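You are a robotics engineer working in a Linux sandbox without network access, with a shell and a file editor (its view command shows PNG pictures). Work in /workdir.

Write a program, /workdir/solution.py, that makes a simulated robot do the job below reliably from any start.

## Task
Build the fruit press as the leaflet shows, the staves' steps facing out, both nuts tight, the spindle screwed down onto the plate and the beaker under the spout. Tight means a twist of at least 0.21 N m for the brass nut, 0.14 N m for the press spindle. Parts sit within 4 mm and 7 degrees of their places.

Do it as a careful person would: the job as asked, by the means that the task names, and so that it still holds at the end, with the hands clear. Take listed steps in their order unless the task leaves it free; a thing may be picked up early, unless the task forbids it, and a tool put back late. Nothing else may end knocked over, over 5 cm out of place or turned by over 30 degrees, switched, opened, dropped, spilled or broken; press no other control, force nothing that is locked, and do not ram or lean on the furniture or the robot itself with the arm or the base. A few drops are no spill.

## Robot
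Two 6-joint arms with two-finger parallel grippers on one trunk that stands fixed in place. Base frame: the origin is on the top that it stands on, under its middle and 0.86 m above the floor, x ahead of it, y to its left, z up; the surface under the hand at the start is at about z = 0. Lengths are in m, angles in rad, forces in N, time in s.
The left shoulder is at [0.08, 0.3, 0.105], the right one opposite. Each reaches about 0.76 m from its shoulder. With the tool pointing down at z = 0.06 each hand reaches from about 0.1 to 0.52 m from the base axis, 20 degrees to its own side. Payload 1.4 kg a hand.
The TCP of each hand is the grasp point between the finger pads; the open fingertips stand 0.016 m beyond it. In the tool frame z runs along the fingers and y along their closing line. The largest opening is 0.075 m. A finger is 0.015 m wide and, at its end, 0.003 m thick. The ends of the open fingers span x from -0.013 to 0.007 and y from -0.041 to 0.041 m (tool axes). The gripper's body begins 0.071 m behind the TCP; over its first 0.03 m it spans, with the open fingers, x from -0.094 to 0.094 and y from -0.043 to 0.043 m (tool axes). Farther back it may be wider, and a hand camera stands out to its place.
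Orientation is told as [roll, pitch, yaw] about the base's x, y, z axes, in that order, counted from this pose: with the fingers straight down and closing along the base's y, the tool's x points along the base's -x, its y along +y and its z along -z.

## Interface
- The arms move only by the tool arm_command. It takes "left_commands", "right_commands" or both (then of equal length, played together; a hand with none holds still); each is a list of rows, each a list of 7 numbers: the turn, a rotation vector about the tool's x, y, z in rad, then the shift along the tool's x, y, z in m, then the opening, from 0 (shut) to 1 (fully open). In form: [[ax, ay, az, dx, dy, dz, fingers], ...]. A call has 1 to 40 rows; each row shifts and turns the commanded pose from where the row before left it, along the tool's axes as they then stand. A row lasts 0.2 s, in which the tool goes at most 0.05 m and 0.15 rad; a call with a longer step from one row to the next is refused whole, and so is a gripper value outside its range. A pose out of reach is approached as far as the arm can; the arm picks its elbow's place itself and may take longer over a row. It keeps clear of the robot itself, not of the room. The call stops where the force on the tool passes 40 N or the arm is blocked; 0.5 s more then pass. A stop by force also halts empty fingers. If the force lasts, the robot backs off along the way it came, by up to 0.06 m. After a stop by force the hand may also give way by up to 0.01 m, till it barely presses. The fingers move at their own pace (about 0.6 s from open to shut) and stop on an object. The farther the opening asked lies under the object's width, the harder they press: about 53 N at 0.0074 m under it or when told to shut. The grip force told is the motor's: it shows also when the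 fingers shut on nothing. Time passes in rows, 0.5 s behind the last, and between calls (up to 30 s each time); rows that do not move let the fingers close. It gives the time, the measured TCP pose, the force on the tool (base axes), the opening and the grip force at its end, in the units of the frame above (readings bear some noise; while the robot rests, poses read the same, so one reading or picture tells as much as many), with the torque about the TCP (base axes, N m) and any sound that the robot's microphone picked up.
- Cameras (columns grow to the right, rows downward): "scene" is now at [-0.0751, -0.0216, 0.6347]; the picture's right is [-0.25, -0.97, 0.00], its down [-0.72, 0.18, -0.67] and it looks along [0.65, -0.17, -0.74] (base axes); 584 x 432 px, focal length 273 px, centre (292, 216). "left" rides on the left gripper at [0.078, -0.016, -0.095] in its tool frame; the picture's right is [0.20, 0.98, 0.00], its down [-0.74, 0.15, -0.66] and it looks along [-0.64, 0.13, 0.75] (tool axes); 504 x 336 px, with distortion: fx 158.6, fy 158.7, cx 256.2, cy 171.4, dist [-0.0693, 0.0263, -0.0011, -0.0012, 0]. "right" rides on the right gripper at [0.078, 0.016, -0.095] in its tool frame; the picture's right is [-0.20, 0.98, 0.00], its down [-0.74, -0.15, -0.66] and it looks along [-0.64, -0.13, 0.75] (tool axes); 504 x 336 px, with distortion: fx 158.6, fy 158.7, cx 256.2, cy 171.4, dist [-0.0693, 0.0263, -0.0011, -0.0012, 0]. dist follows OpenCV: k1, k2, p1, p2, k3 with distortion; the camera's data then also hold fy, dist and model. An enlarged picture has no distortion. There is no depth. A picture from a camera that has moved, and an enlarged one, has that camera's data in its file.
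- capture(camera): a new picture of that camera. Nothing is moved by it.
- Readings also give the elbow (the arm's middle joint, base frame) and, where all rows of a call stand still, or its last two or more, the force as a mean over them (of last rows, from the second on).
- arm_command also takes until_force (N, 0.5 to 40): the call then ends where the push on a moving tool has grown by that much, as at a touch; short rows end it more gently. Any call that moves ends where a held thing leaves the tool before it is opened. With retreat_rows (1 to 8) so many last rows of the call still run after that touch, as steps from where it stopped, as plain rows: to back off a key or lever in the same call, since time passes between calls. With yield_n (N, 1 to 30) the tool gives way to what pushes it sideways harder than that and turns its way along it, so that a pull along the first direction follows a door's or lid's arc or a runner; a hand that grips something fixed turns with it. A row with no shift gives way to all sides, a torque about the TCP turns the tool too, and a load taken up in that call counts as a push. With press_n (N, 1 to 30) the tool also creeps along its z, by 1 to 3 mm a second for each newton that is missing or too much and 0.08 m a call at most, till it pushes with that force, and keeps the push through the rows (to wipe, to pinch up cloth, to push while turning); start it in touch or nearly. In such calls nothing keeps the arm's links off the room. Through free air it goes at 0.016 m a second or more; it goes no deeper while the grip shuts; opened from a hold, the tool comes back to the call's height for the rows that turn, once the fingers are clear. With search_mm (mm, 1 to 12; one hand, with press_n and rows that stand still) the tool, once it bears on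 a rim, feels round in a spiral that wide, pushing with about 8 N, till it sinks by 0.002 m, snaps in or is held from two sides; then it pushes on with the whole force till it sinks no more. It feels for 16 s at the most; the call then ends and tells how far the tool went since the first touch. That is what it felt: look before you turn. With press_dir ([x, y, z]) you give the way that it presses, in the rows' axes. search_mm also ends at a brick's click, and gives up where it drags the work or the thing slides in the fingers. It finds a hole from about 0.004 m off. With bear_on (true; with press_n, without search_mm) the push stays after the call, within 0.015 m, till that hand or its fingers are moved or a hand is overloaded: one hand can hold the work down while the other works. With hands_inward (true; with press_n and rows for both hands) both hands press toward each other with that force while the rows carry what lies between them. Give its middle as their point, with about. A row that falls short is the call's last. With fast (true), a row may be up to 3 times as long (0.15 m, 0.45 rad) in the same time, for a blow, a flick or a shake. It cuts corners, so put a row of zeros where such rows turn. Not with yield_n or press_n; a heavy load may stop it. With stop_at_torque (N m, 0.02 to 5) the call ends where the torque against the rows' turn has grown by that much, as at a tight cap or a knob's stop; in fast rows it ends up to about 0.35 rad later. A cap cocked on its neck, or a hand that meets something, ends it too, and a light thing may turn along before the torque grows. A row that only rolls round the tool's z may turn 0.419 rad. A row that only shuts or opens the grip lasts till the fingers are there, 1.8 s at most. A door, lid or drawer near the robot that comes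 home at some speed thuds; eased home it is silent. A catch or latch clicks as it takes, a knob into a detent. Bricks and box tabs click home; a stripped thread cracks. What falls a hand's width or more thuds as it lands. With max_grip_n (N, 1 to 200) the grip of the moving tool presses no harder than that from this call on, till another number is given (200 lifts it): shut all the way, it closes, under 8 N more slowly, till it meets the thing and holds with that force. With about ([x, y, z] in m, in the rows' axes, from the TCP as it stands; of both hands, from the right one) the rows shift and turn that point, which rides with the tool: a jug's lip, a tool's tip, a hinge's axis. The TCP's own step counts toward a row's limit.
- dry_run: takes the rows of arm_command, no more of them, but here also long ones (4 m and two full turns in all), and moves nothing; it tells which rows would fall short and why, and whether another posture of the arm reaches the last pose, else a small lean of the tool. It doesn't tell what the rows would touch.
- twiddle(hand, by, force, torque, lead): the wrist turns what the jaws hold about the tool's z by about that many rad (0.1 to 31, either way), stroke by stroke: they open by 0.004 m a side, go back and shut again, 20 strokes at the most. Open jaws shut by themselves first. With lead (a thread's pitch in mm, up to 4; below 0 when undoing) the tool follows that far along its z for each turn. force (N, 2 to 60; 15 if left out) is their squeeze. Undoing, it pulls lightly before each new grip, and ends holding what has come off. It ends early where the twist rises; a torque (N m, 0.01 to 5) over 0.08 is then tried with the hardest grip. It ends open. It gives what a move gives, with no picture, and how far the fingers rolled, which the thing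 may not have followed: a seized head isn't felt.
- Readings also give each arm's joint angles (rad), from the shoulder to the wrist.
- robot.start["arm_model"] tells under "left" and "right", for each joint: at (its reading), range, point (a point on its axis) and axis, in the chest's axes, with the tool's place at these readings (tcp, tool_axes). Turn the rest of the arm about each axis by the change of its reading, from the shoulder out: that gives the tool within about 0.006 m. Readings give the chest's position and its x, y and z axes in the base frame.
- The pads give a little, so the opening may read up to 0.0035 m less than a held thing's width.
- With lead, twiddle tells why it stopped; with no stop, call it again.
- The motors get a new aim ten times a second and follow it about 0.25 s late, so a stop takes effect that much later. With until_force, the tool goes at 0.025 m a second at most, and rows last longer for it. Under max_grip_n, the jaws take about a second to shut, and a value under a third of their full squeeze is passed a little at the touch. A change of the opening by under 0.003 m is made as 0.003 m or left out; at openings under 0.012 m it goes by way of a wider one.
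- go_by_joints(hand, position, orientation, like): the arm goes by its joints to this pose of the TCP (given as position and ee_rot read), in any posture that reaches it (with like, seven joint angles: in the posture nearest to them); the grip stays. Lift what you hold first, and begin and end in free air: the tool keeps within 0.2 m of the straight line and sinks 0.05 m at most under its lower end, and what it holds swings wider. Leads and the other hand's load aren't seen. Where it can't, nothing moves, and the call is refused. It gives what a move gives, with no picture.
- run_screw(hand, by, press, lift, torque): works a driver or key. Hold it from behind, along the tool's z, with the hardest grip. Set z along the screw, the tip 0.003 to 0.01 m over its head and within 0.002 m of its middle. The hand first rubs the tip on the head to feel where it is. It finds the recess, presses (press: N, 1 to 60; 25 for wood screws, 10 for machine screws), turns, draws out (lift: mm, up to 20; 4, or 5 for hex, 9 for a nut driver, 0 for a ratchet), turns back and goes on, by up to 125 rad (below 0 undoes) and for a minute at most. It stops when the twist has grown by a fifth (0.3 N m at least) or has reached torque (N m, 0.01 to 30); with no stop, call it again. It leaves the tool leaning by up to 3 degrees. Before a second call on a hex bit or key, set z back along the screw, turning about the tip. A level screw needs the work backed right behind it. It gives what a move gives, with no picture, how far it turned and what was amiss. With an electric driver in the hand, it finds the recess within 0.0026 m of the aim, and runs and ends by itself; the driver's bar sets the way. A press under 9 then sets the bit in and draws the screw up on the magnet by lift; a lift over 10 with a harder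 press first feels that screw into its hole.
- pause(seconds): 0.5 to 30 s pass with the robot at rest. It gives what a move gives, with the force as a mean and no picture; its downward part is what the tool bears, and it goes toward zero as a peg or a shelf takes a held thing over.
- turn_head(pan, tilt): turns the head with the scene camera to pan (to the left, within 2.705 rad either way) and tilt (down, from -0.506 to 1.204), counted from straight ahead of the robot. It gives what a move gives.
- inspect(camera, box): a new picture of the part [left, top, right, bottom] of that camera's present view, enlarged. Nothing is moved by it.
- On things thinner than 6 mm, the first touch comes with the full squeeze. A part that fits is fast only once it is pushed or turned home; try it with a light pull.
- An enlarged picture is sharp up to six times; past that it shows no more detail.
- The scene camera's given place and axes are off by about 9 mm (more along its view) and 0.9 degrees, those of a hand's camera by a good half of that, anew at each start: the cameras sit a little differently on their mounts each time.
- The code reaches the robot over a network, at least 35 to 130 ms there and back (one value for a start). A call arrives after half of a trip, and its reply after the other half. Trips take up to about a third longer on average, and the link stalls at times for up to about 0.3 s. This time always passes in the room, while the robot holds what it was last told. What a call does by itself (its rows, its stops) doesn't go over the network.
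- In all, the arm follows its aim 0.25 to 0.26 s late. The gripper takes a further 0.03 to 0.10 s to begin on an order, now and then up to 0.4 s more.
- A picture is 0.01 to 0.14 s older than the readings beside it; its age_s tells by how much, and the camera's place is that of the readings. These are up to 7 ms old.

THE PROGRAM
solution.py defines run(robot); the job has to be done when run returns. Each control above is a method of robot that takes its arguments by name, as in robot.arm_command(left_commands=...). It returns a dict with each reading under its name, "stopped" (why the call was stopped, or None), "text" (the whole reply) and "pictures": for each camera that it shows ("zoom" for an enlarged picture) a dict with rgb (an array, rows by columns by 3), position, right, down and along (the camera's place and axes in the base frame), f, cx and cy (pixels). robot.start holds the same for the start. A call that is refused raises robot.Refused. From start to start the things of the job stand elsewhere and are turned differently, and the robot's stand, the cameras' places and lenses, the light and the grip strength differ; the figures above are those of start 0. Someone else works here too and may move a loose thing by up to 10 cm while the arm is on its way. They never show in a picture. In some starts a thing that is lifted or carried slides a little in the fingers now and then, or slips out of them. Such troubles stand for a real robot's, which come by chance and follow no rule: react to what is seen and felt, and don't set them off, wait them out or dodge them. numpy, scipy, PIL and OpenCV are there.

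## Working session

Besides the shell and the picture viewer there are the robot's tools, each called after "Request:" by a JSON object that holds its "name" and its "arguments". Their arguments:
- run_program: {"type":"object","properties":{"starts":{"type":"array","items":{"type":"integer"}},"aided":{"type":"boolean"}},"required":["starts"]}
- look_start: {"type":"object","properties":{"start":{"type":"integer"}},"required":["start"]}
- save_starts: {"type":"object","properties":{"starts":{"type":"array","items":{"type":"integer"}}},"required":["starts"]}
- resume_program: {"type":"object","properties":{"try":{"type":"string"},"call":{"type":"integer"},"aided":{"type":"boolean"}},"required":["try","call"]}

Start 0 reads:
time: 0.0
left_position: [0.398, 0.2952, 0.1206]
left_ee_rot: [-0.009, 0.003, 0.0]
left_force: [-0.1, -0.5, 0.6]
left_wrist_torque: [-0.01, -0.01, 0.02]
left_width: 0.075
left_gripper_force: 0.1
left_joint angles: [0.009, 0.435, 0.0, 1.312, 1.398, 1.562, 0.009]
left_elbow: [0.1912, 0.299, 0.345]
right_position: [0.1952, -0.5266, 0.1239]
right_ee_rot: [-0.007, 0.003, -0.002]
right_force: [0.5, -0.4, -0.4]
right_wrist_torque: [-0.02, 0.0, 0.0]
right_width: 0.075
right_gripper_force: 0.1
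right_joint angles: [-0.897, 0.061, 0.0, 1.768, 1.311, 1.578, -0.895]
right_elbow: [0.083, -0.328, 0.3691]
chest position: [0.0001, -0.0002, 0.105]
chest axes: [[1.0, 0.0, 0.0], [0.0, 1.0, 0.0], [0.0, 0.0, 1.0]]
head pan, tilt: [-0.25, 0.834]
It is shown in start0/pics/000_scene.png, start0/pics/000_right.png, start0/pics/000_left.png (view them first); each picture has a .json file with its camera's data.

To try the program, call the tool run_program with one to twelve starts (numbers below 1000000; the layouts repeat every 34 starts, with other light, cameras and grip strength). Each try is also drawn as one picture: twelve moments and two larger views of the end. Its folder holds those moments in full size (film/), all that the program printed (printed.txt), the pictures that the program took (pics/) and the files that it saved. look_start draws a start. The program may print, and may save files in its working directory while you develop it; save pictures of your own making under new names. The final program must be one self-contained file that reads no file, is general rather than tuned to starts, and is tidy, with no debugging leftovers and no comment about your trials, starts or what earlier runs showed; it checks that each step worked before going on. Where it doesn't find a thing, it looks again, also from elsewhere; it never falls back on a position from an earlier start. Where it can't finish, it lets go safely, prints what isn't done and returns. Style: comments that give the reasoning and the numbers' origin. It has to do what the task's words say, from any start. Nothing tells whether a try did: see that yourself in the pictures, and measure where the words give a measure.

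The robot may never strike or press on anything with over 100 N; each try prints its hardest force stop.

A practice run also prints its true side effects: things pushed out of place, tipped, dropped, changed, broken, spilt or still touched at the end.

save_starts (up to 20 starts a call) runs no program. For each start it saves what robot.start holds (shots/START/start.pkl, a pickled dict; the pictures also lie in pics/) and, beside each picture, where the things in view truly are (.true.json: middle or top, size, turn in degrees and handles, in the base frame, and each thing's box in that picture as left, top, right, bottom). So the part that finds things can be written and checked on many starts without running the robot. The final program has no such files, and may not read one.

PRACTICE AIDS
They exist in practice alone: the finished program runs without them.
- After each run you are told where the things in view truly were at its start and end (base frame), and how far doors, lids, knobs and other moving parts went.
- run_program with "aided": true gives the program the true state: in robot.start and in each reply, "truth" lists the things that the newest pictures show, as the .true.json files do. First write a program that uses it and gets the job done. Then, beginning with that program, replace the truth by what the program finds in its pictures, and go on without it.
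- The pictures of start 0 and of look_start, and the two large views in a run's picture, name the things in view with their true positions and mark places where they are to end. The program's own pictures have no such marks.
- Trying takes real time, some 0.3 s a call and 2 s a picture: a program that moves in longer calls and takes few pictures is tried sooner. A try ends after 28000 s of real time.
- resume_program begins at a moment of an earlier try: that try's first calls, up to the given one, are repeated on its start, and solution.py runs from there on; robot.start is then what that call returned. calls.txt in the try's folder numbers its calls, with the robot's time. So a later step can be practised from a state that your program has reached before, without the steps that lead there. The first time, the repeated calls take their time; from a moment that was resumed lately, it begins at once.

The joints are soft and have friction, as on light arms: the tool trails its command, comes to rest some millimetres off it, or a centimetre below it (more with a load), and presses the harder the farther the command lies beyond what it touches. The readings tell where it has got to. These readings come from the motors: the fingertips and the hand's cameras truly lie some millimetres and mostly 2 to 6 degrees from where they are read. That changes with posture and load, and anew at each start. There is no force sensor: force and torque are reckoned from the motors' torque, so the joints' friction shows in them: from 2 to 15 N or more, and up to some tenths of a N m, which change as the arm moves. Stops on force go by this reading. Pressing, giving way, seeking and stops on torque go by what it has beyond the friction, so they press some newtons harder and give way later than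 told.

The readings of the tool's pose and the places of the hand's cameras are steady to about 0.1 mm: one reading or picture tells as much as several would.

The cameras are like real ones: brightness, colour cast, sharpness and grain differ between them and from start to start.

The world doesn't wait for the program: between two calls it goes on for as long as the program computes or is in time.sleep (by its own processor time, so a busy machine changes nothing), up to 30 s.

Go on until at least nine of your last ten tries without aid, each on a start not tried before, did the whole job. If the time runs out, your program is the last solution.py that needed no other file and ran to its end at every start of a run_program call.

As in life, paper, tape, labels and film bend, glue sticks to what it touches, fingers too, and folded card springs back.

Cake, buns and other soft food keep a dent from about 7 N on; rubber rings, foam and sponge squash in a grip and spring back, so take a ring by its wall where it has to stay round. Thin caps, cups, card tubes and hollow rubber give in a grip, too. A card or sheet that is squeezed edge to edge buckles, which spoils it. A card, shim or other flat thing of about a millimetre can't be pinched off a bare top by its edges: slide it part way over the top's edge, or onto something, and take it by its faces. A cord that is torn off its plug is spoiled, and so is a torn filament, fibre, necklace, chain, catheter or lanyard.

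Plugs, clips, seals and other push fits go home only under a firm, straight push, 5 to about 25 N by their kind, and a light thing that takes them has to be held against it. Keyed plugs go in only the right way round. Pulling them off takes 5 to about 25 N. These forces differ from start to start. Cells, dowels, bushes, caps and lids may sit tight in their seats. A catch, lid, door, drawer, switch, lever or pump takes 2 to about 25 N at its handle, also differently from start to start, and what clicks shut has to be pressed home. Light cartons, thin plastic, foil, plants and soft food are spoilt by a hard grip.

```bash
cd /workdir; ls -laR . | head -50; cat start0/pics/*.json; nproc; free -g; python3 -c "import cv2,scipy,numpy,sys;print(cv2.__version__,scipy.__version__,numpy.__version__,sys.version)"; pip list 2>/dev/null
```

```text
.:
total 16
drwxr-xr-x  4 agent agent 4096 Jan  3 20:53 .
drwxr-xr-x 22 root  root  4096 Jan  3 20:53 ..
drwxr-xr-x  2 agent agent 4096 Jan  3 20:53 pics
drwxr-xr-x  3 agent agent 4096 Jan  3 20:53 start0

./pics:
total 8
drwxr-xr-x 2 agent agent 4096 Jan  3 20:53 .
drwxr-xr-x 4 agent agent 4096 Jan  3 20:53 ..

./start0:
total 12
drwxr-xr-x 3 agent agent 4096 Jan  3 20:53 .
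drwxr-xr-x 4 agent agent 4096 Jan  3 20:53 ..
drwxr-xr-x 2 agent agent 4096 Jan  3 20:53 pics

./start0/pics:
total 932
drwxr-xr-x 2 agent agent   4096 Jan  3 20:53 .
drwxr-xr-x 3 agent agent   4096 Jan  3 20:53 ..
-rw-r--r-- 1 agent agent    279 Jan  1  1970 000_left.json
-rw-r--r-- 1 agent agent 253311 Jan  1  1970 000_left.png
-rw-r--r-- 1 agent agent    280 Jan  1  1970 000_right.json
-rw-r--r-- 1 agent agent 222254 Jan  1  1970 000_right.png
-rw-r--r-- 1 agent agent    197 Jan  1  1970 000_scene.json
-rw-r--r-- 1 agent agent 451021 Jan  1  1970 000_scene.png
{"position": [0.3206, 0.2797, 0.2157], "right": [-0.2051, 0.9787, -0.0072], "down": [0.7401, 0.1599, 0.6531], "along": [0.6404, 0.1287, -0.7572], "f": 158.6, "cx": 256.2, "cy": 171.4, "fy": 158.7, "dist": [-0.0693, 0.0263, -0.0011, -0.0012, 0], "model": "radial", "age_s": 0.098}{"position": [0.1179, -0.5093, 0.2204], "right": [0.2024, 0.9793, -0.0069], "down": [0.7408, -0.1485, 0.655], "along": [0.6404, -0.1378, -0.7556], "f": 158.6, "cx": 256.2, "cy": 171.4, "fy": 158.7, "dist": [-0.0693, 0.0263, -0.0011, -0.0012, 0], "model": "radial", "age_s": 0.093}{"position": [-0.0751, -0.0216, 0.6347], "right": [-0.247, -0.969, 0.0], "down": [-0.7176, 0.1829, -0.672], "along": [0.6512, -0.166, -0.7405], "f": 272.7, "cx": 292.0, "cy": 216.0, "age_s": 0.072}2
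               total        used        free      shared  buff/cache   available
Mem:               3           0           3           0           0           3
Swap:              0           0           0
4.12.0 1.16.1 2.3.5 3.13.15 (main, Aug  5 2026, 12:25:43) [GCC 15.3.0]
```

View /workdir/start0/pics/000_scene.png

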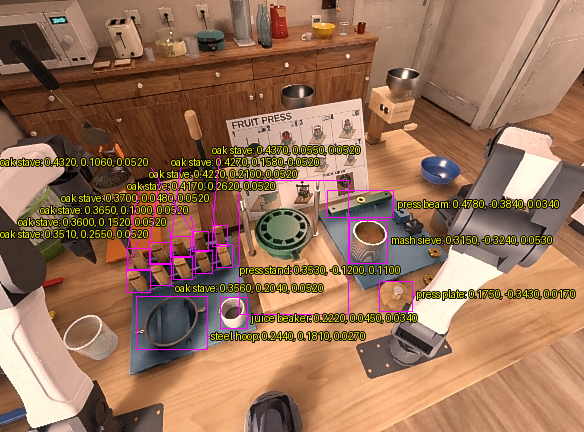

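View /workdir/start0/pics/000_right.png

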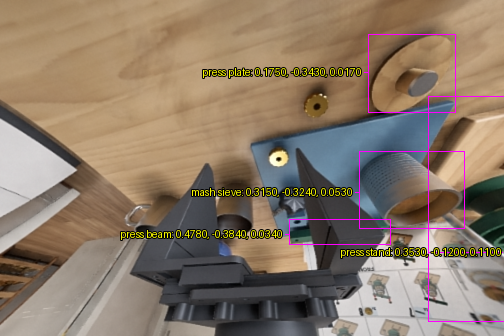

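View /workdir/start0/pics/000_left.png

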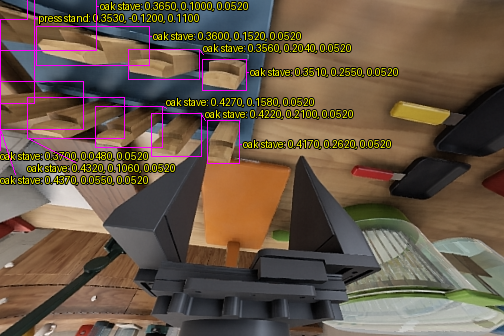

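```bash
cd /workdir; cat > solution.py <<'EOF'
import numpy as np, json, pickle
from PIL import Image
def run(robot):
    s=robot.start
    for k,v in s.items():
        if k!='pictures': print(k, v)
    for i,b in enumerate([[220,95,375,215],[225,110,300,166],[290,100,365,156],[230,150,305,206],[295,145,370,201],[240,170,340,290],[120,210,250,310],[125,285,255,370],[320,170,450,290],[370,220,460,320]]):
        r=robot.inspect(camera='scene',box=b)
        print({k:(v if k!='pictures' else {a:{c:(d if c!='rgb' else d.shape) for c,d in b.items()} for a,b in v.items()}) for k,v in r.items() if k!='truth'})
EOF
```

```text
(no output)
```

Request:
{"name": "run_program", "arguments": {"starts": [0], "aided": true}}

```text
start 0: the program ran to its end; ended at 1 s after 10 calls; force stops 0; side effects: none; picture: runs/001_start0/film.png
truly, at the start (base frame, m): press stand middle [0.353, -0.12, 0.11], turned -84.0 degrees; oak stave middle [0.351, 0.255, 0.052], turned -85.0 degrees; oak stave middle [0.356, 0.204, 0.052], turned -85.0 degrees; oak stave middle [0.36, 0.152, 0.052], turned -85.0 degrees; oak stave middle [0.365, 0.1, 0.052], turned -85.0 degrees; oak stave middle [0.37, 0.048, 0.052], turned -85.0 degrees; oak stave middle [0.417, 0.262, 0.052], turned -85.0 degrees; oak stave middle [0.422, 0.21, 0.052], turned -85.0 degrees; oak stave middle [0.427, 0.158, 0.052], turned -85.0 degrees; oak stave middle [0.432, 0.106, 0.052], turned -85.0 degrees; oak stave middle [0.437, 0.055, 0.052], turned -85.0 degrees; steel hoop middle [0.244, 0.181, 0.027], turned -85.0 degrees; mash sieve middle [0.315, -0.324, 0.053], turned -135.0 degrees; press plate middle [0.175, -0.343, 0.017], turned -109.0 degrees; press beam middle [0.478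, -0.384, 0.034], turned -85.0 degrees; juice beaker middle [0.222, 0.045, 0.034], turned -50.0 degrees
truly, at the end (base frame, m): press stand middle [0.353, -0.12, 0.11], turned -84.0 degrees; oak stave middle [0.351, 0.255, 0.052], turned -85.0 degrees; oak stave middle [0.356, 0.204, 0.052], turned -85.0 degrees; oak stave middle [0.36, 0.152, 0.052], turned -85.0 degrees; oak stave middle [0.365, 0.1, 0.052], turned -85.0 degrees; oak stave middle [0.37, 0.048, 0.052], turned -85.0 degrees; oak stave middle [0.417, 0.262, 0.052], turned -85.0 degrees; oak stave middle [0.422, 0.21, 0.052], turned -85.0 degrees; oak stave middle [0.427, 0.158, 0.052], turned -85.0 degrees; oak stave middle [0.432, 0.106, 0.052], turned -85.0 degrees; oak stave middle [0.437, 0.055, 0.052], turned -85.0 degrees; steel hoop middle [0.244, 0.181, 0.027], turned -85.0 degrees; mash sieve middle [0.315, -0.324, 0.053], turned -135.0 degrees; press plate middle [0.175, -0.343, 0.017], turned -109.0 degrees; press beam middle [0.478, -0.384, 0.034], turned -85.0 degrees; juice beaker middle [0.222, 0.045, 0.034], turned -50.0 degrees
, 'cy': 509.1, 'age_s': 0.074, 'rgb': (432, 584, 3)}}}
{'stopped': None, 'text': '7.72 times; it has an f, cx and cy of its own', '7.72 times; it has an f, cx and cy of its own': '', 'pictures': {'zoom': {'position': array([-0.0751, -0.0216,  0.6347]), 'right': array([-0.247, -0.969,  0.   ]), 'down': array([-0.7176,  0.1829, -0.672 ]), 'along': array([ 0.6512, -0.166 , -0.7405]), 'f': 2104.0, 'cx': -20.4, 'cy': 547.7, 'age_s': 0.085, 'rgb': (432, 584, 3)}}}
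{'stopped': None, 'text': '3.60 times; it has an f, cx and cy of its own', '3.60 times; it has an f, cx and cy of its own': '', 'pictures': {'zoom': {'position': array([-0.0751, -0.0216,  0.6347]), 'right': array([-0.247, -0.969,  0.   ]), 'down': array([-0.7176,  0.1829, -0.672 ]), 'along': array([ 0.6512, -0.166 , -0.7405]), 'f': 981.9, 'cx': 299.2, 'cy': 165.6, 'age_s': 0.062, 'rgb': (432, 584, 3)}}}
{'stopped': None, 'text': '4.32 times; it has an f, cx and cy of its own', '4.32 times; it has an f, cx and cy of its own': '', 'pictures': {'zoom': {'position': array([-0.0751, -0.0216,  0.6347]), 'right': array([-0.247, -0.969,  0.   ]), 'down': array([-0.7176,  0.1829, -0.672 ]), 'along': array([ 0.6512, -0.166 , -0.7405]), 'f': 1178.2, 'cx': 754.2, 'cy': 25.9, 'age_s': 0.082, 'rgb': (432, 584, 3)}}}
{'stopped': None, 'text': '4.49 times; it has an f, cx and cy of its own', '4.49 times; it has an f, cx and cy of its own': '', 'pictures': {'zoom': {'position': array([-0.0751, -0.0216,  0.6347]), 'right': array([-0.247, -0.969,  0.   ]), 'down': array([-0.7176,  0.1829, -0.672 ]), 'along': array([ 0.6512, -0.166 , -0.7405]), 'f': 1225.2, 'cx': 750.2, 'cy': -284.9, 'age_s': 0.07, 'rgb': (432, 584, 3)}}}
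{'stopped': None, 'text': '3.60 times; it has an f, cx and cy of its own', '3.60 times; it has an f, cx and cy of its own': '', 'pictures': {'zoom': {'position': array([-0.0751, -0.0216,  0.6347]), 'right': array([-0.247, -0.969,  0.   ]), 'down': array([-0.7176,  0.1829, -0.672 ]), 'along': array([ 0.6512, -0.166 , -0.7405]), 'f': 981.9, 'cx': -42.8, 'cy': 165.6, 'age_s': 0.08, 'rgb': (432, 584, 3)}}}
{'stopped': None, 'text': '4.32 times; it has an f, cx and cy of its own', '4.32 times; it has an f, cx and cy of its own': '', 'pictures': {'zoom': {'position': array([-0.0751, -0.0216,  0.6347]), 'right': array([-0.247, -0.969,  0.   ]), 'down': array([-0.7176,  0.1829, -0.672 ]), 'along': array([ 0.6512, -0.166 , -0.7405]), 'f': 1178.2, 'cx': -239.4, 'cy': -17.3, 'age_s': 0.067, 'rgb': (432, 584, 3)}}}
```

```bash
cd /workdir; ls -R runs/001_start0; head -c 14000 runs/001_start0/printed.txt
```

```text
runs/001_start0:
calls.txt
film
film.png
pics
printed.txt
solution.py

runs/001_start0/film:
00_0s.png
01_0s.png
02_0s.png
03_0s.png
04_0s.png
05_0s.png
06_1s.png
07_1s.png
08_1s.png
09_1s.png
10_1s.png
11_1s.png

runs/001_start0/pics:
000_left.json
000_left.png
000_right.json
000_right.png
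000_scene.json
000_scene.png
001_zoom.json
001_zoom.png
002_zoom.json
002_zoom.png
003_zoom.json
003_zoom.png
004_zoom.json
004_zoom.png
005_zoom.json
005_zoom.png
006_zoom.json
006_zoom.png
007_zoom.json
007_zoom.png
008_zoom.json
008_zoom.png
009_zoom.json
009_zoom.png
010_zoom.json
010_zoom.png
stopped None
text time: 0.0
left_position: [0.398, 0.2952, 0.1206]
left_ee_rot: [-0.009, 0.003, 0.0]
left_force: [-0.1, -0.5, 0.6]
left_wrist_torque: [-0.01, -0.01, 0.02]
left_width: 0.075
left_gripper_force: 0.1
left_joint angles: [0.009, 0.435, 0.0, 1.312, 1.398, 1.562, 0.009]
left_elbow: [0.1912, 0.299, 0.345]
right_position: [0.1952, -0.5266, 0.1239]
right_ee_rot: [-0.007, 0.003, -0.002]
right_force: [0.5, -0.4, -0.4]
right_wrist_torque: [-0.02, 0.0, 0.0]
right_width: 0.075
right_gripper_force: 0.1
right_joint angles: [-0.897, 0.061, 0.0, 1.768, 1.311, 1.578, -0.895]
right_elbow: [0.083, -0.328, 0.3691]
chest position: [0.0001, -0.0002, 0.105]
chest axes: [[1.0, 0.0, 0.0], [0.0, 1.0, 0.0], [0.0, 0.0, 1.0]]
head pan, tilt: [-0.25, 0.834]
time 0.0
left_position [0.398, 0.2952, 0.1206]
left_ee_rot [-0.009, 0.003, 0.0]
left_force [-0.1, -0.5, 0.6]
left_wrist_torque [-0.01, -0.01, 0.02]
left_width 0.075
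left_gripper_force 0.1
left_joint angles [0.009, 0.435, 0.0, 1.312, 1.398, 1.562, 0.009]
left_elbow [0.1912, 0.299, 0.345]
right_position [0.1952, -0.5266, 0.1239]
right_ee_rot [-0.007, 0.003, -0.002]
right_force [0.5, -0.4, -0.4]
right_wrist_torque [-0.02, 0.0, 0.0]
right_width 0.075
right_gripper_force 0.1
right_joint angles [-0.897, 0.061, 0.0, 1.768, 1.311, 1.578, -0.895]
right_elbow [0.083, -0.328, 0.3691]
chest position [0.0001, -0.0002, 0.105]
chest axes [[1.0, 0.0, 0.0], [0.0, 1.0, 0.0], [0.0, 0.0, 1.0]]
head pan, tilt [-0.25, 0.834]
truth [{'name': 'press stand', 'centre': [0.353, -0.12, 0.11], 'size': [0.224, 0.255, 0.219], 'yaw': -84.0, 'tilt': 0, 'foot_top_z': [0.0, 0.219]}, {'name': 'oak stave', 'centre': [0.351, 0.255, 0.052], 'size': [0.024, 0.015, 0.08], 'yaw': -85.0, 'tilt': 0, 'foot_top_z': [0.012, 0.092]}, {'name': 'oak stave', 'centre': [0.356, 0.204, 0.052], 'size': [0.024, 0.015, 0.08], 'yaw': -85.0, 'tilt': 0, 'foot_top_z': [0.012, 0.092]}, {'name': 'oak stave', 'centre': [0.36, 0.152, 0.052], 'size': [0.024, 0.015, 0.08], 'yaw': -85.0, 'tilt': 0, 'foot_top_z': [0.012, 0.092]}, {'name': 'oak stave', 'centre': [0.365, 0.1, 0.052], 'size': [0.024, 0.015, 0.08], 'yaw': -85.0, 'tilt': 0, 'foot_top_z': [0.012, 0.092]}, {'name': 'oak stave', 'centre': [0.37, 0.048, 0.052], 'size': [0.024, 0.015, 0.08], 'yaw': -85.0, 'tilt': 0, 'foot_top_z': [0.012, 0.092]}, {'name': 'oak stave', 'centre': [0.417, 0.262, 0.052], 'size': [0.024, 0.015, 0.08], 'yaw': -85.0, 'tilt': 0, 'foot_top_z': [0.012, 0.092]}, {'name': 'oak stave', 'centre': [0.422, 0.21, 0.052], 'size': [0.024, 0.015, 0.08], 'yaw': -85.0, 'tilt': 0, 'foot_top_z': [0.012, 0.092]}, {'name': 'oak stave', 'centre': [0.427, 0.158, 0.052], 'size': [0.024, 0.015, 0.08], 'yaw': -85.0, 'tilt': 0, 'foot_top_z':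 [0.012, 0.092]}, {'name': 'oak stave', 'centre': [0.432, 0.106, 0.052], 'size': [0.024, 0.015, 0.08], 'yaw': -85.0, 'tilt': 0, 'foot_top_z': [0.012, 0.092]}, {'name': 'oak stave', 'centre': [0.437, 0.055, 0.052], 'size': [0.024, 0.015, 0.08], 'yaw': -85.0, 'tilt': 0, 'foot_top_z': [0.012, 0.092]}, {'name': 'steel hoop', 'centre': [0.244, 0.181, 0.027], 'size': [0.15, 0.114, 0.014], 'yaw': -85.0, 'tilt': 0, 'foot_top_z': [0.02, 0.034]}, {'name': 'mash sieve', 'centre': [0.315, -0.324, 0.053], 'size': [0.083, 0.083, 0.082], 'yaw': -135.0, 'tilt': 0, 'foot_top_z': [0.012, 0.094]}, {'name': 'press plate', 'centre': [0.175, -0.343, 0.017], 'size': [0.075, 0.075, 0.034], 'yaw': -109.0, 'tilt': 0, 'foot_top_z': [0.0, 0.034]}, {'name': 'press beam', 'centre': [0.478, -0.384, 0.034], 'size': [0.216, 0.028, 0.024], 'yaw': -85.0, 'tilt': 0, 'foot_top_z': [0.022, 0.046]}, {'name': 'juice beaker', 'centre': [0.222, 0.045, 0.034], 'size': [0.054, 0.054, 0.044], 'yaw': -50.0, 'tilt': 0, 'foot_top_z': [0.012, 0.056]}]
arm_model {'left': {'at': [0.00908, 0.43406, 0.0, 1.31301, 1.39836, 1.56242, 0.00942], 'range': [[-2.58309, 3.01942], [-1.53589, 2.05949], [0.0, 0.0], [0.03491, 3.05433], [-1.53589, 1.53589], [0.03491, 3.10669], [-2.05949, 2.05949]], 'point': [[0.06, 0.3, -0.0409], [0.08, 0.2998, 0.0], [0.08, 0.2998, 0.0], [0.191, 0.2988, 0.2396], [0.4427, 0.2965, 0.2557], [0.4819, 0.2962, 0.1815], [0.4423, 0.2962, 0.1464]], 'axis': [[0.0, 0.0, -1.0], [0.0091, 1.0, 0.0], [0.0, 0.0, 0.0], [0.0091, 1.0, 0.0], [0.0091, 1.0, 0.0], [1.0, -0.0091, -0.0037], [0.0038, 0.0084, 1.0]], 'slides': [False, False, False, False, False, False, False], 'tcp': [0.3978, 0.2951, 0.0156], 'tool_axes': [[-1.0, -0.0004, 0.0038], [-0.0005, 1.0, -0.0084], [-0.0038, -0.0084, -1.0]]}, 'right': {'at': [-0.89692, 0.06074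, 0.0, 1.76749, 1.31039, 1.5783, -0.8957], 'range': [[-2.58309, 3.01942], [-1.53589, 2.05949], [0.0, 0.0], [0.03491, 3.05433], [-1.53589, 1.53589], [0.03491, 3.10669], [-2.05949, 2.05949]], 'point': [[0.06, -0.3, -0.0409], [0.0725, -0.3156, 0.0], [0.0725, -0.3156, 0.0], [0.0825, -0.3281, 0.2635], [0.2399, -0.5252, 0.2592], [0.2647, -0.5563, 0.1853], [0.2399, -0.5256, 0.1499]], 'axis': [[0.0, 0.0, 1.0], [0.7814, 0.6241, 0.0], [0.0, 0.0, 0.0], [0.7814, 0.6241, 0.0], [0.7814, 0.6241, 0.0], [-0.6241, 0.7814, -0.0028], [-0.0041, -0.0069, -1.0]], 'slides': [False, False, False, False, False, False, False], 'tcp': [0.1953, -0.5265, 0.0191], 'tool_axes': [[-1.0, 0.0012, 0.0041], [0.0012, 1.0, -0.0069], [-0.0041, -0.0069, -1.0]]}}
{'stopped': None, 'text': '3.60 times; it has an f, cx and cy of its own', '3.60 times; it has an f, cx and cy of its own': '', 'pictures': {'zoom': {'position': array([-0.0751, -0.0216,  0.6347]), 'right': array([-0.247, -0.969,  0.   ]), 'down': array([-0.7176,  0.1829, -0.672 ]), 'along': array([ 0.6512, -0.166 , -0.7405]), 'f': 981.9, 'cx': 272.2, 'cy': 435.6, 'age_s': 0.076, 'rgb': (432, 584, 3)}}}
{'stopped': None, 'text': '7.72 times; it has an f, cx and cy of its own', '7.72 times; it has an f, cx and cy of its own': '', 'pictures': {'zoom': {'position': array([-0.0751, -0.0216,  0.6347]), 'right': array([-0.247, -0.969,  0.   ]), 'down': array([-0.7176,  0.1829, -0.672 ]), 'along': array([ 0.6512, -0.166 , -0.7405]), 'f': 2104.0, 'cx': 519.6, 'cy': 817.7, 'age_s': 0.086, 'rgb': (432, 584, 3)}}}
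{'stopped': None, 'text': '7.72 times; it has an f, cx and cy of its own', '7.72 times; it has an f, cx and cy of its own': '', 'pictures': {'zoom': {'position': array([-0.0751, -0.0216,  0.6347]), 'right': array([-0.247, -0.969,  0.   ]), 'down': array([-0.7176,  0.1829, -0.672 ]), 'along': array([ 0.6512, -0.166 , -0.7405]), 'f': 2104.0, 'cx': 18.1, 'cy': 894.9, 'age_s': 0.064, 'rgb': (432, 584, 3)}}}
{'stopped': None, 'text': '7.72 times; it has an f, cx and cy of its own', '7.72 times; it has an f, cx and cy of its own': '', 'pictures': {'zoom': {'position': array([-0.0751, -0.0216,  0.6347]), 'right': array([-0.247, -0.969,  0.   ]), 'down': array([-0.7176,  0.1829, -0.672 ]), 'along': array([ 0.6512, -0.166 , -0.7405]), 'f': 2104.0, 'cx': 481.0, 'cy': 509.1, 'age_s': 0.074, 'rgb': (432, 584, 3)}}}
{'stopped': None, 'text': '7.72 times; it has an f, cx and cy of its own', '7.72 times; it has an f, cx and cy of its own': '', 'pictures': {'zoom': {'position': array([-0.0751, -0.0216,  0.6347]), 'right': array([-0.247, -0.969,  0.   ]), 'down': array([-0.7176,  0.1829, -0.672 ]), 'along': array([ 0.6512, -0.166 , -0.7405]), 'f': 2104.0, 'cx': -20.4, 'cy': 547.7, 'age_s': 0.085, 'rgb': (432, 584, 3)}}}
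{'stopped': None, 'text': '3.60 times; it has an f, cx and cy of its own', '3.60 times; it has an f, cx and cy of its own': '', 'pictures': {'zoom': {'position': array([-0.0751, -0.0216,  0.6347]), 'right': array([-0.247, -0.969,  0.   ]), 'down': array([-0.7176,  0.1829, -0.672 ]), 'along': array([ 0.6512, -0.166 , -0.7405]), 'f': 981.9, 'cx': 299.2, 'cy': 165.6, 'age_s': 0.062, 'rgb': (432, 584, 3)}}}
{'stopped': None, 'text': '4.32 times; it has an f, cx and cy of its own', '4.32 times; it has an f, cx and cy of its own': '', 'pictures': {'zoom': {'position': array([-0.0751, -0.0216,  0.6347]), 'right': array([-0.247, -0.969,  0.   ]), 'down': array([-0.7176,  0.1829, -0.672 ]), 'along': array([ 0.6512, -0.166 , -0.7405]), 'f': 1178.2, 'cx': 754.2, 'cy': 25.9, 'age_s': 0.082, 'rgb': (432, 584, 3)}}}
{'stopped': None, 'text': '4.49 times; it has an f, cx and cy of its own', '4.49 times; it has an f, cx and cy of its own': '', 'pictures': {'zoom': {'position': array([-0.0751, -0.0216,  0.6347]), 'right': array([-0.247, -0.969,  0.   ]), 'down': array([-0.7176,  0.1829, -0.672 ]), 'along': array([ 0.6512, -0.166 , -0.7405]), 'f': 1225.2, 'cx': 750.2, 'cy': -284.9, 'age_s': 0.07, 'rgb': (432, 584, 3)}}}
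{'stopped': None, 'text': '3.60 times; it has an f, cx and cy of its own', '3.60 times; it has an f, cx and cy of its own': '', 'pictures': {'zoom': {'position': array([-0.0751, -0.0216,  0.6347]), 'right': array([-0.247, -0.969,  0.   ]), 'down': array([-0.7176,  0.1829, -0.672 ]), 'along': array([ 0.6512, -0.166 , -0.7405]), 'f': 981.9, 'cx': -42.8, 'cy': 165.6, 'age_s': 0.08, 'rgb': (432, 584, 3)}}}
{'stopped': None, 'text': '4.32 times; it has an f, cx and cy of its own', '4.32 times; it has an f, cx and cy of its own': '', 'pictures': {'zoom': {'position': array([-0.0751, -0.0216,  0.6347]), 'right': array([-0.247, -0.969,  0.   ]), 'down': array([-0.7176,  0.1829, -0.672 ]), 'along': array([ 0.6512, -0.166 , -0.7405]), 'f': 1178.2, 'cx': -239.4, 'cy': -17.3, 'age_s': 0.067, 'rgb': (432, 584, 3)}}}
```

View /workdir/runs/001_start0/film.png

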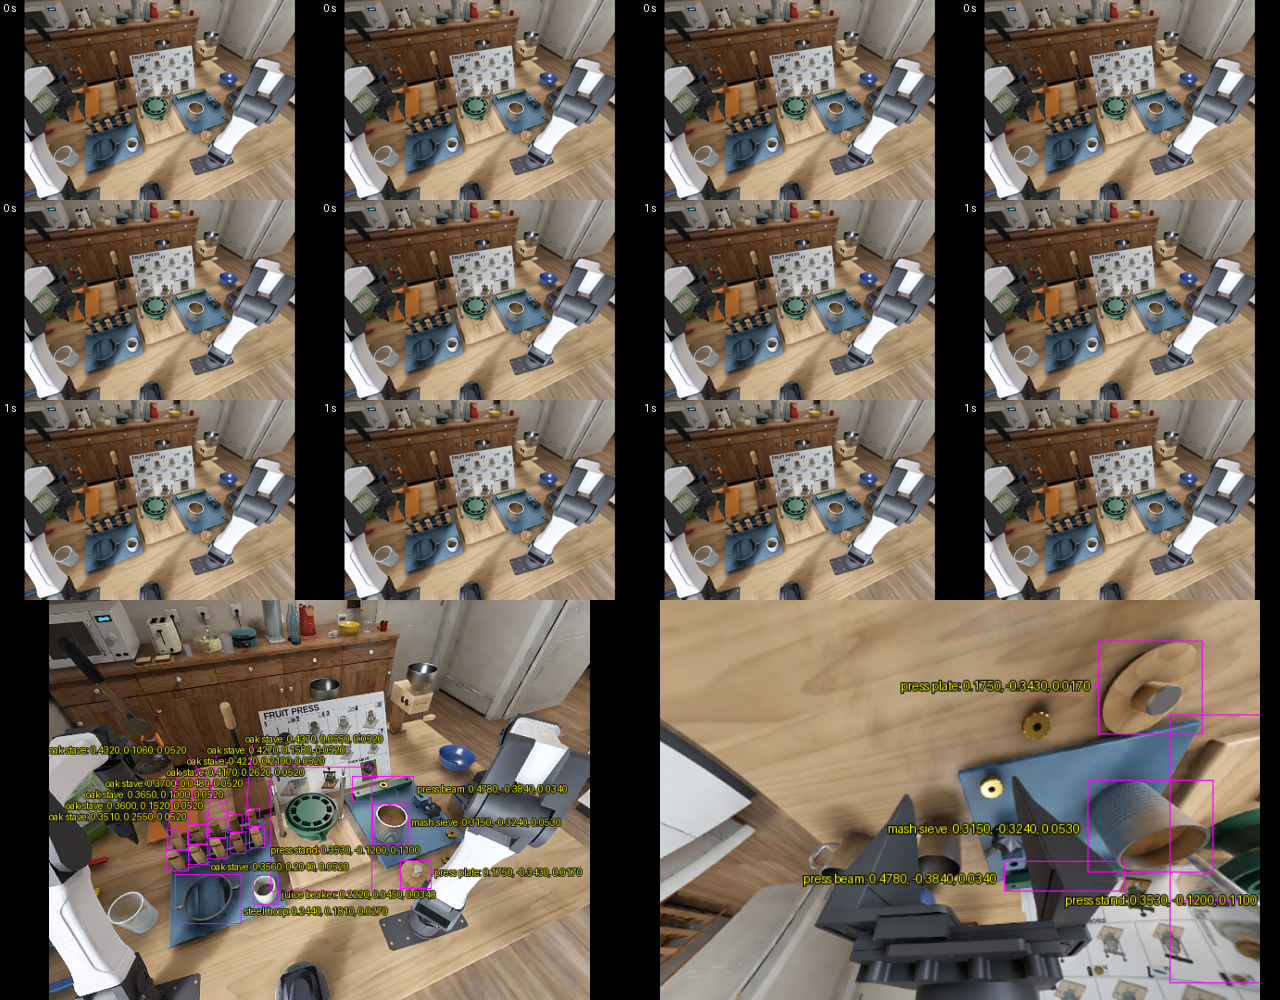

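```bash
cd /workdir; mkdir -p tools v; cat > tools/mont.py <<'EOF'
import sys
from PIL import Image
def mont(files,out,cols=2,scale=1.0):
    ims=[Image.open(f).convert('RGB') for f in files]
    ims=[i.resize((int(i.width*scale),int(i.height*scale)),Image.LANCZOS) for i in ims]
    w=max(i.width for i in ims);h=max(i.height for i in ims)
    rows=(len(ims)+cols-1)//cols
    M=Image.new('RGB',(w*cols,h*rows))
    for k,i in enumerate(ims): M.paste(i,((k%cols)*w,(k//cols)*h))
    M.save(out)
if __name__=='__main__':
    mont(sys.argv[4:],sys.argv[1],int(sys.argv[2]),float(sys.argv[3]))
EOF
P=runs/001_start0/pics; python3 tools/mont.py v/a.png 1 2 $P/001_zoom.png; python3 tools/mont.py v/b.png 2 1 $P/00[2-5]_zoom.png; python3 tools/mont.py v/c.png 2 1.2 $P/00[6-9]_zoom.png
```

```text
(no output)
```

View /workdir/v/a.png

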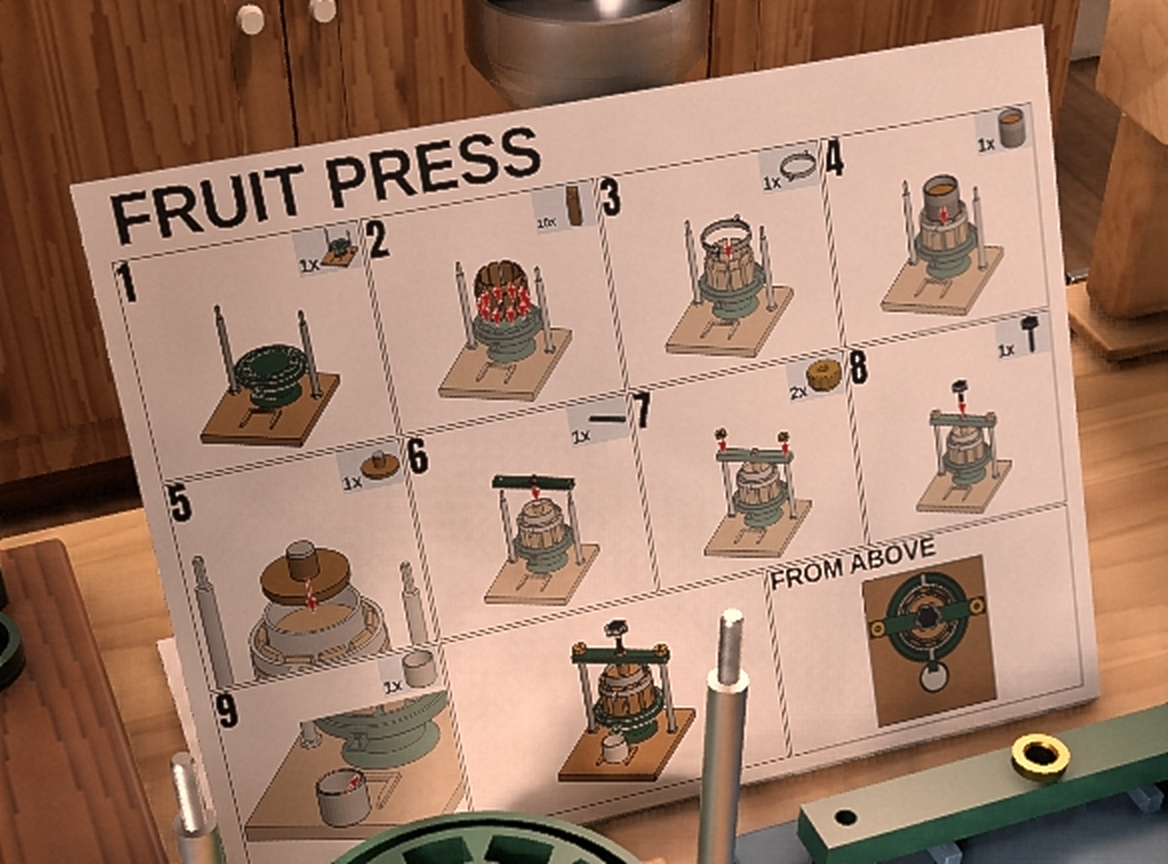

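View /workdir/v/b.png

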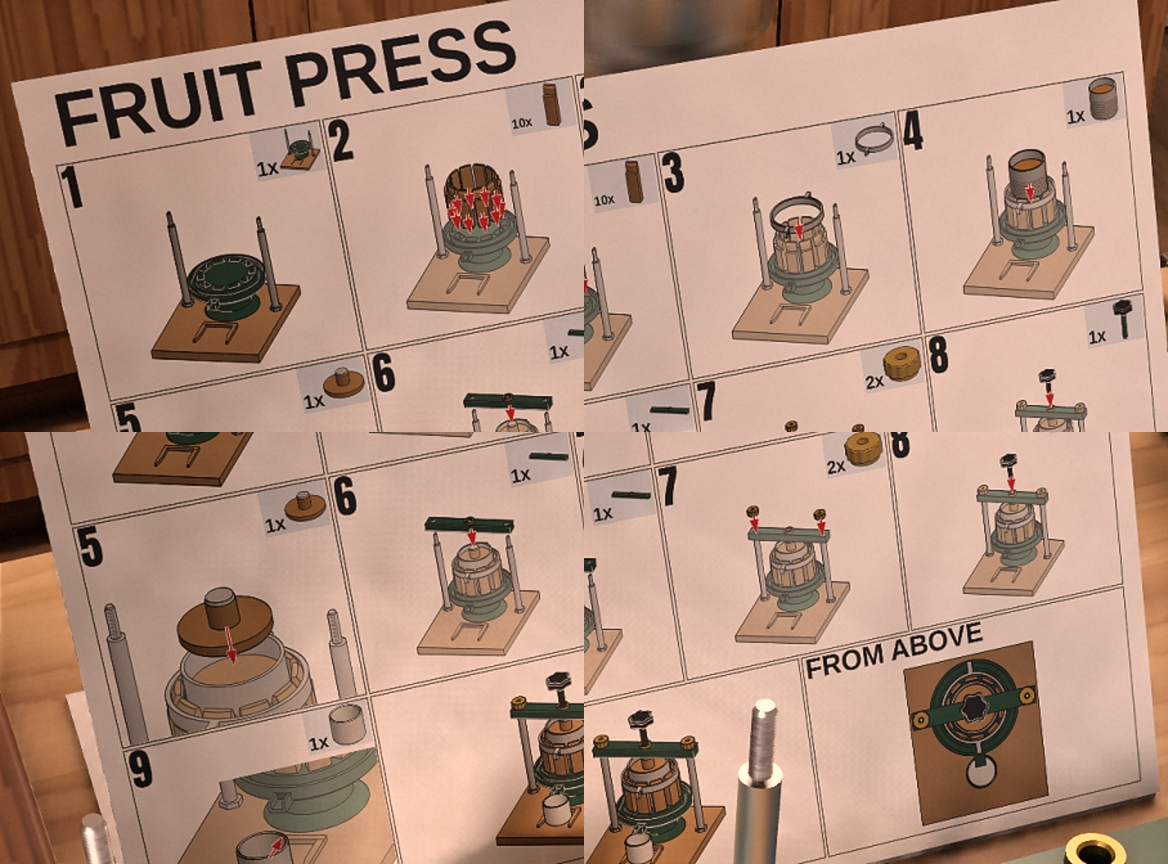

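View /workdir/v/c.png

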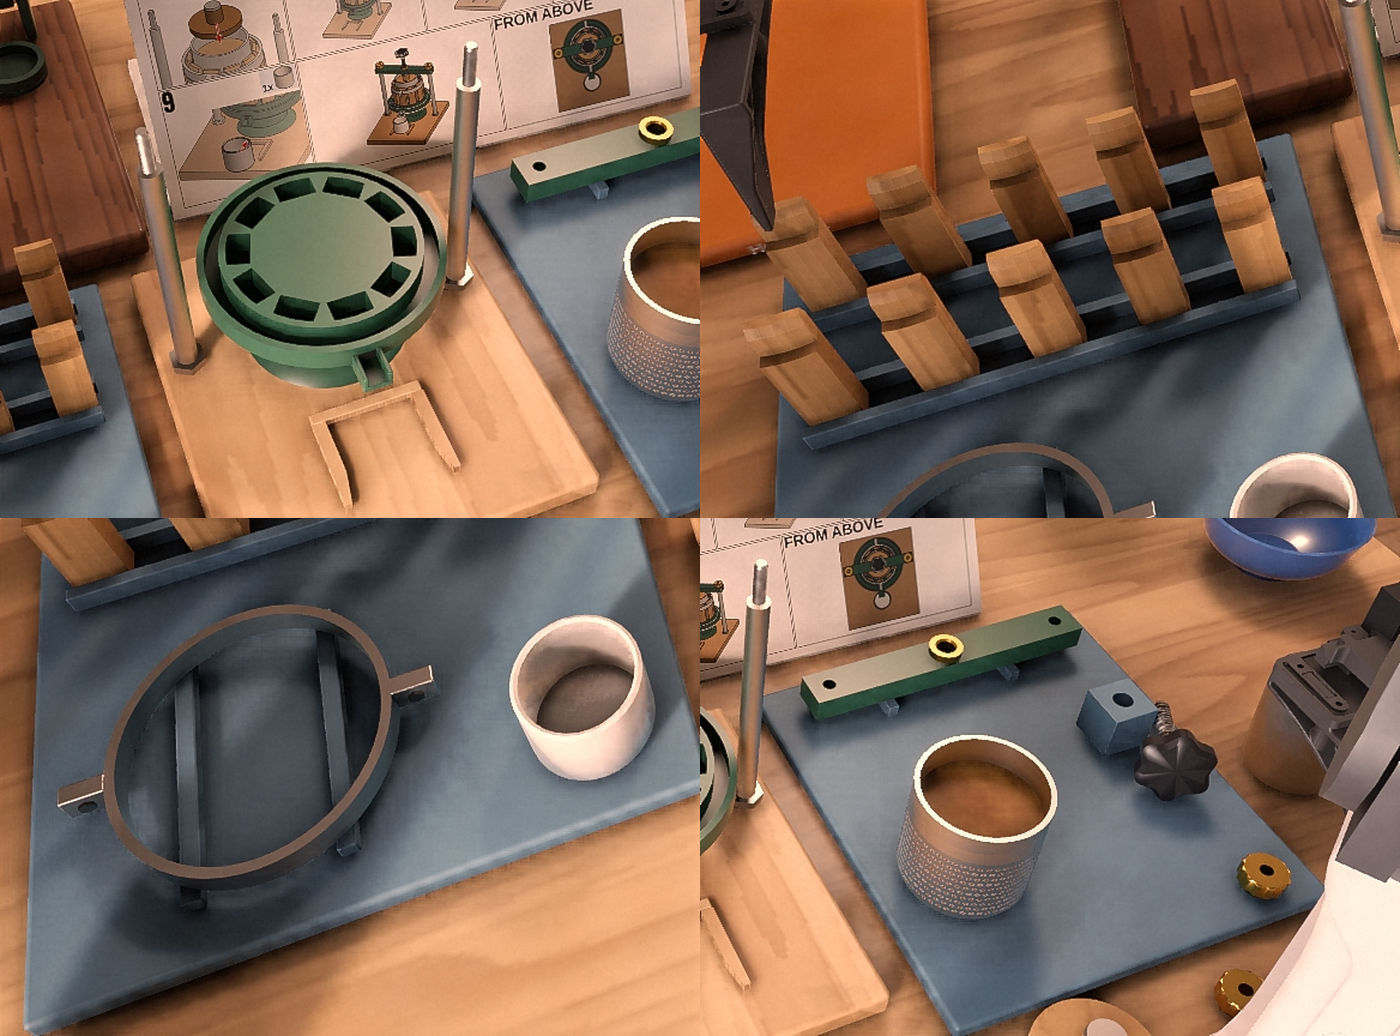

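Request:
{"name": "save_starts", "arguments": {"starts": [0,1,2,3,4,5,6,7,8,9,10,11,12,13,14,15]}}

```text
shots/0: start.pkl, pics/000_scene.true.json, pics/000_right.true.json, pics/000_left.true.json
shots/1: start.pkl, pics/000_scene.true.json, pics/000_right.true.json, pics/000_left.true.json
shots/2: start.pkl, pics/000_scene.true.json, pics/000_right.true.json, pics/000_left.true.json
shots/3: start.pkl, pics/000_scene.true.json, pics/000_right.true.json, pics/000_left.true.json
shots/4: start.pkl, pics/000_scene.true.json, pics/000_right.true.json, pics/000_left.true.json
shots/5: start.pkl, pics/000_scene.true.json, pics/000_right.true.json, pics/000_left.true.json
shots/6: start.pkl, pics/000_scene.true.json, pics/000_right.true.json, pics/000_left.true.json
shots/7: start.pkl, pics/000_scene.true.json, pics/000_right.true.json, pics/000_left.true.json
shots/8: start.pkl, pics/000_scene.true.json, pics/000_right.true.json, pics/000_left.true.json
start 9: the simulator could not run this start; take another
shots/10: start.pkl, pics/000_scene.true.json, pics/000_right.true.json, pics/000_left.true.json
shots/11: start.pkl, pics/000_scene.true.json, pics/000_right.true.json, pics/000_left.true.json
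shots/12: start.pkl, pics/000_scene.true.json, pics/000_right.true.json, pics/000_left.true.json
shots/13: start.pkl, pics/000_scene.true.json, pics/000_right.true.json, pics/000_left.true.json
shots/14: start.pkl, pics/000_scene.true.json, pics/000_right.true.json, pics/000_left.true.json
shots/15: start.pkl, pics/000_scene.true.json, pics/000_right.true.json, pics/000_left.true.json
```

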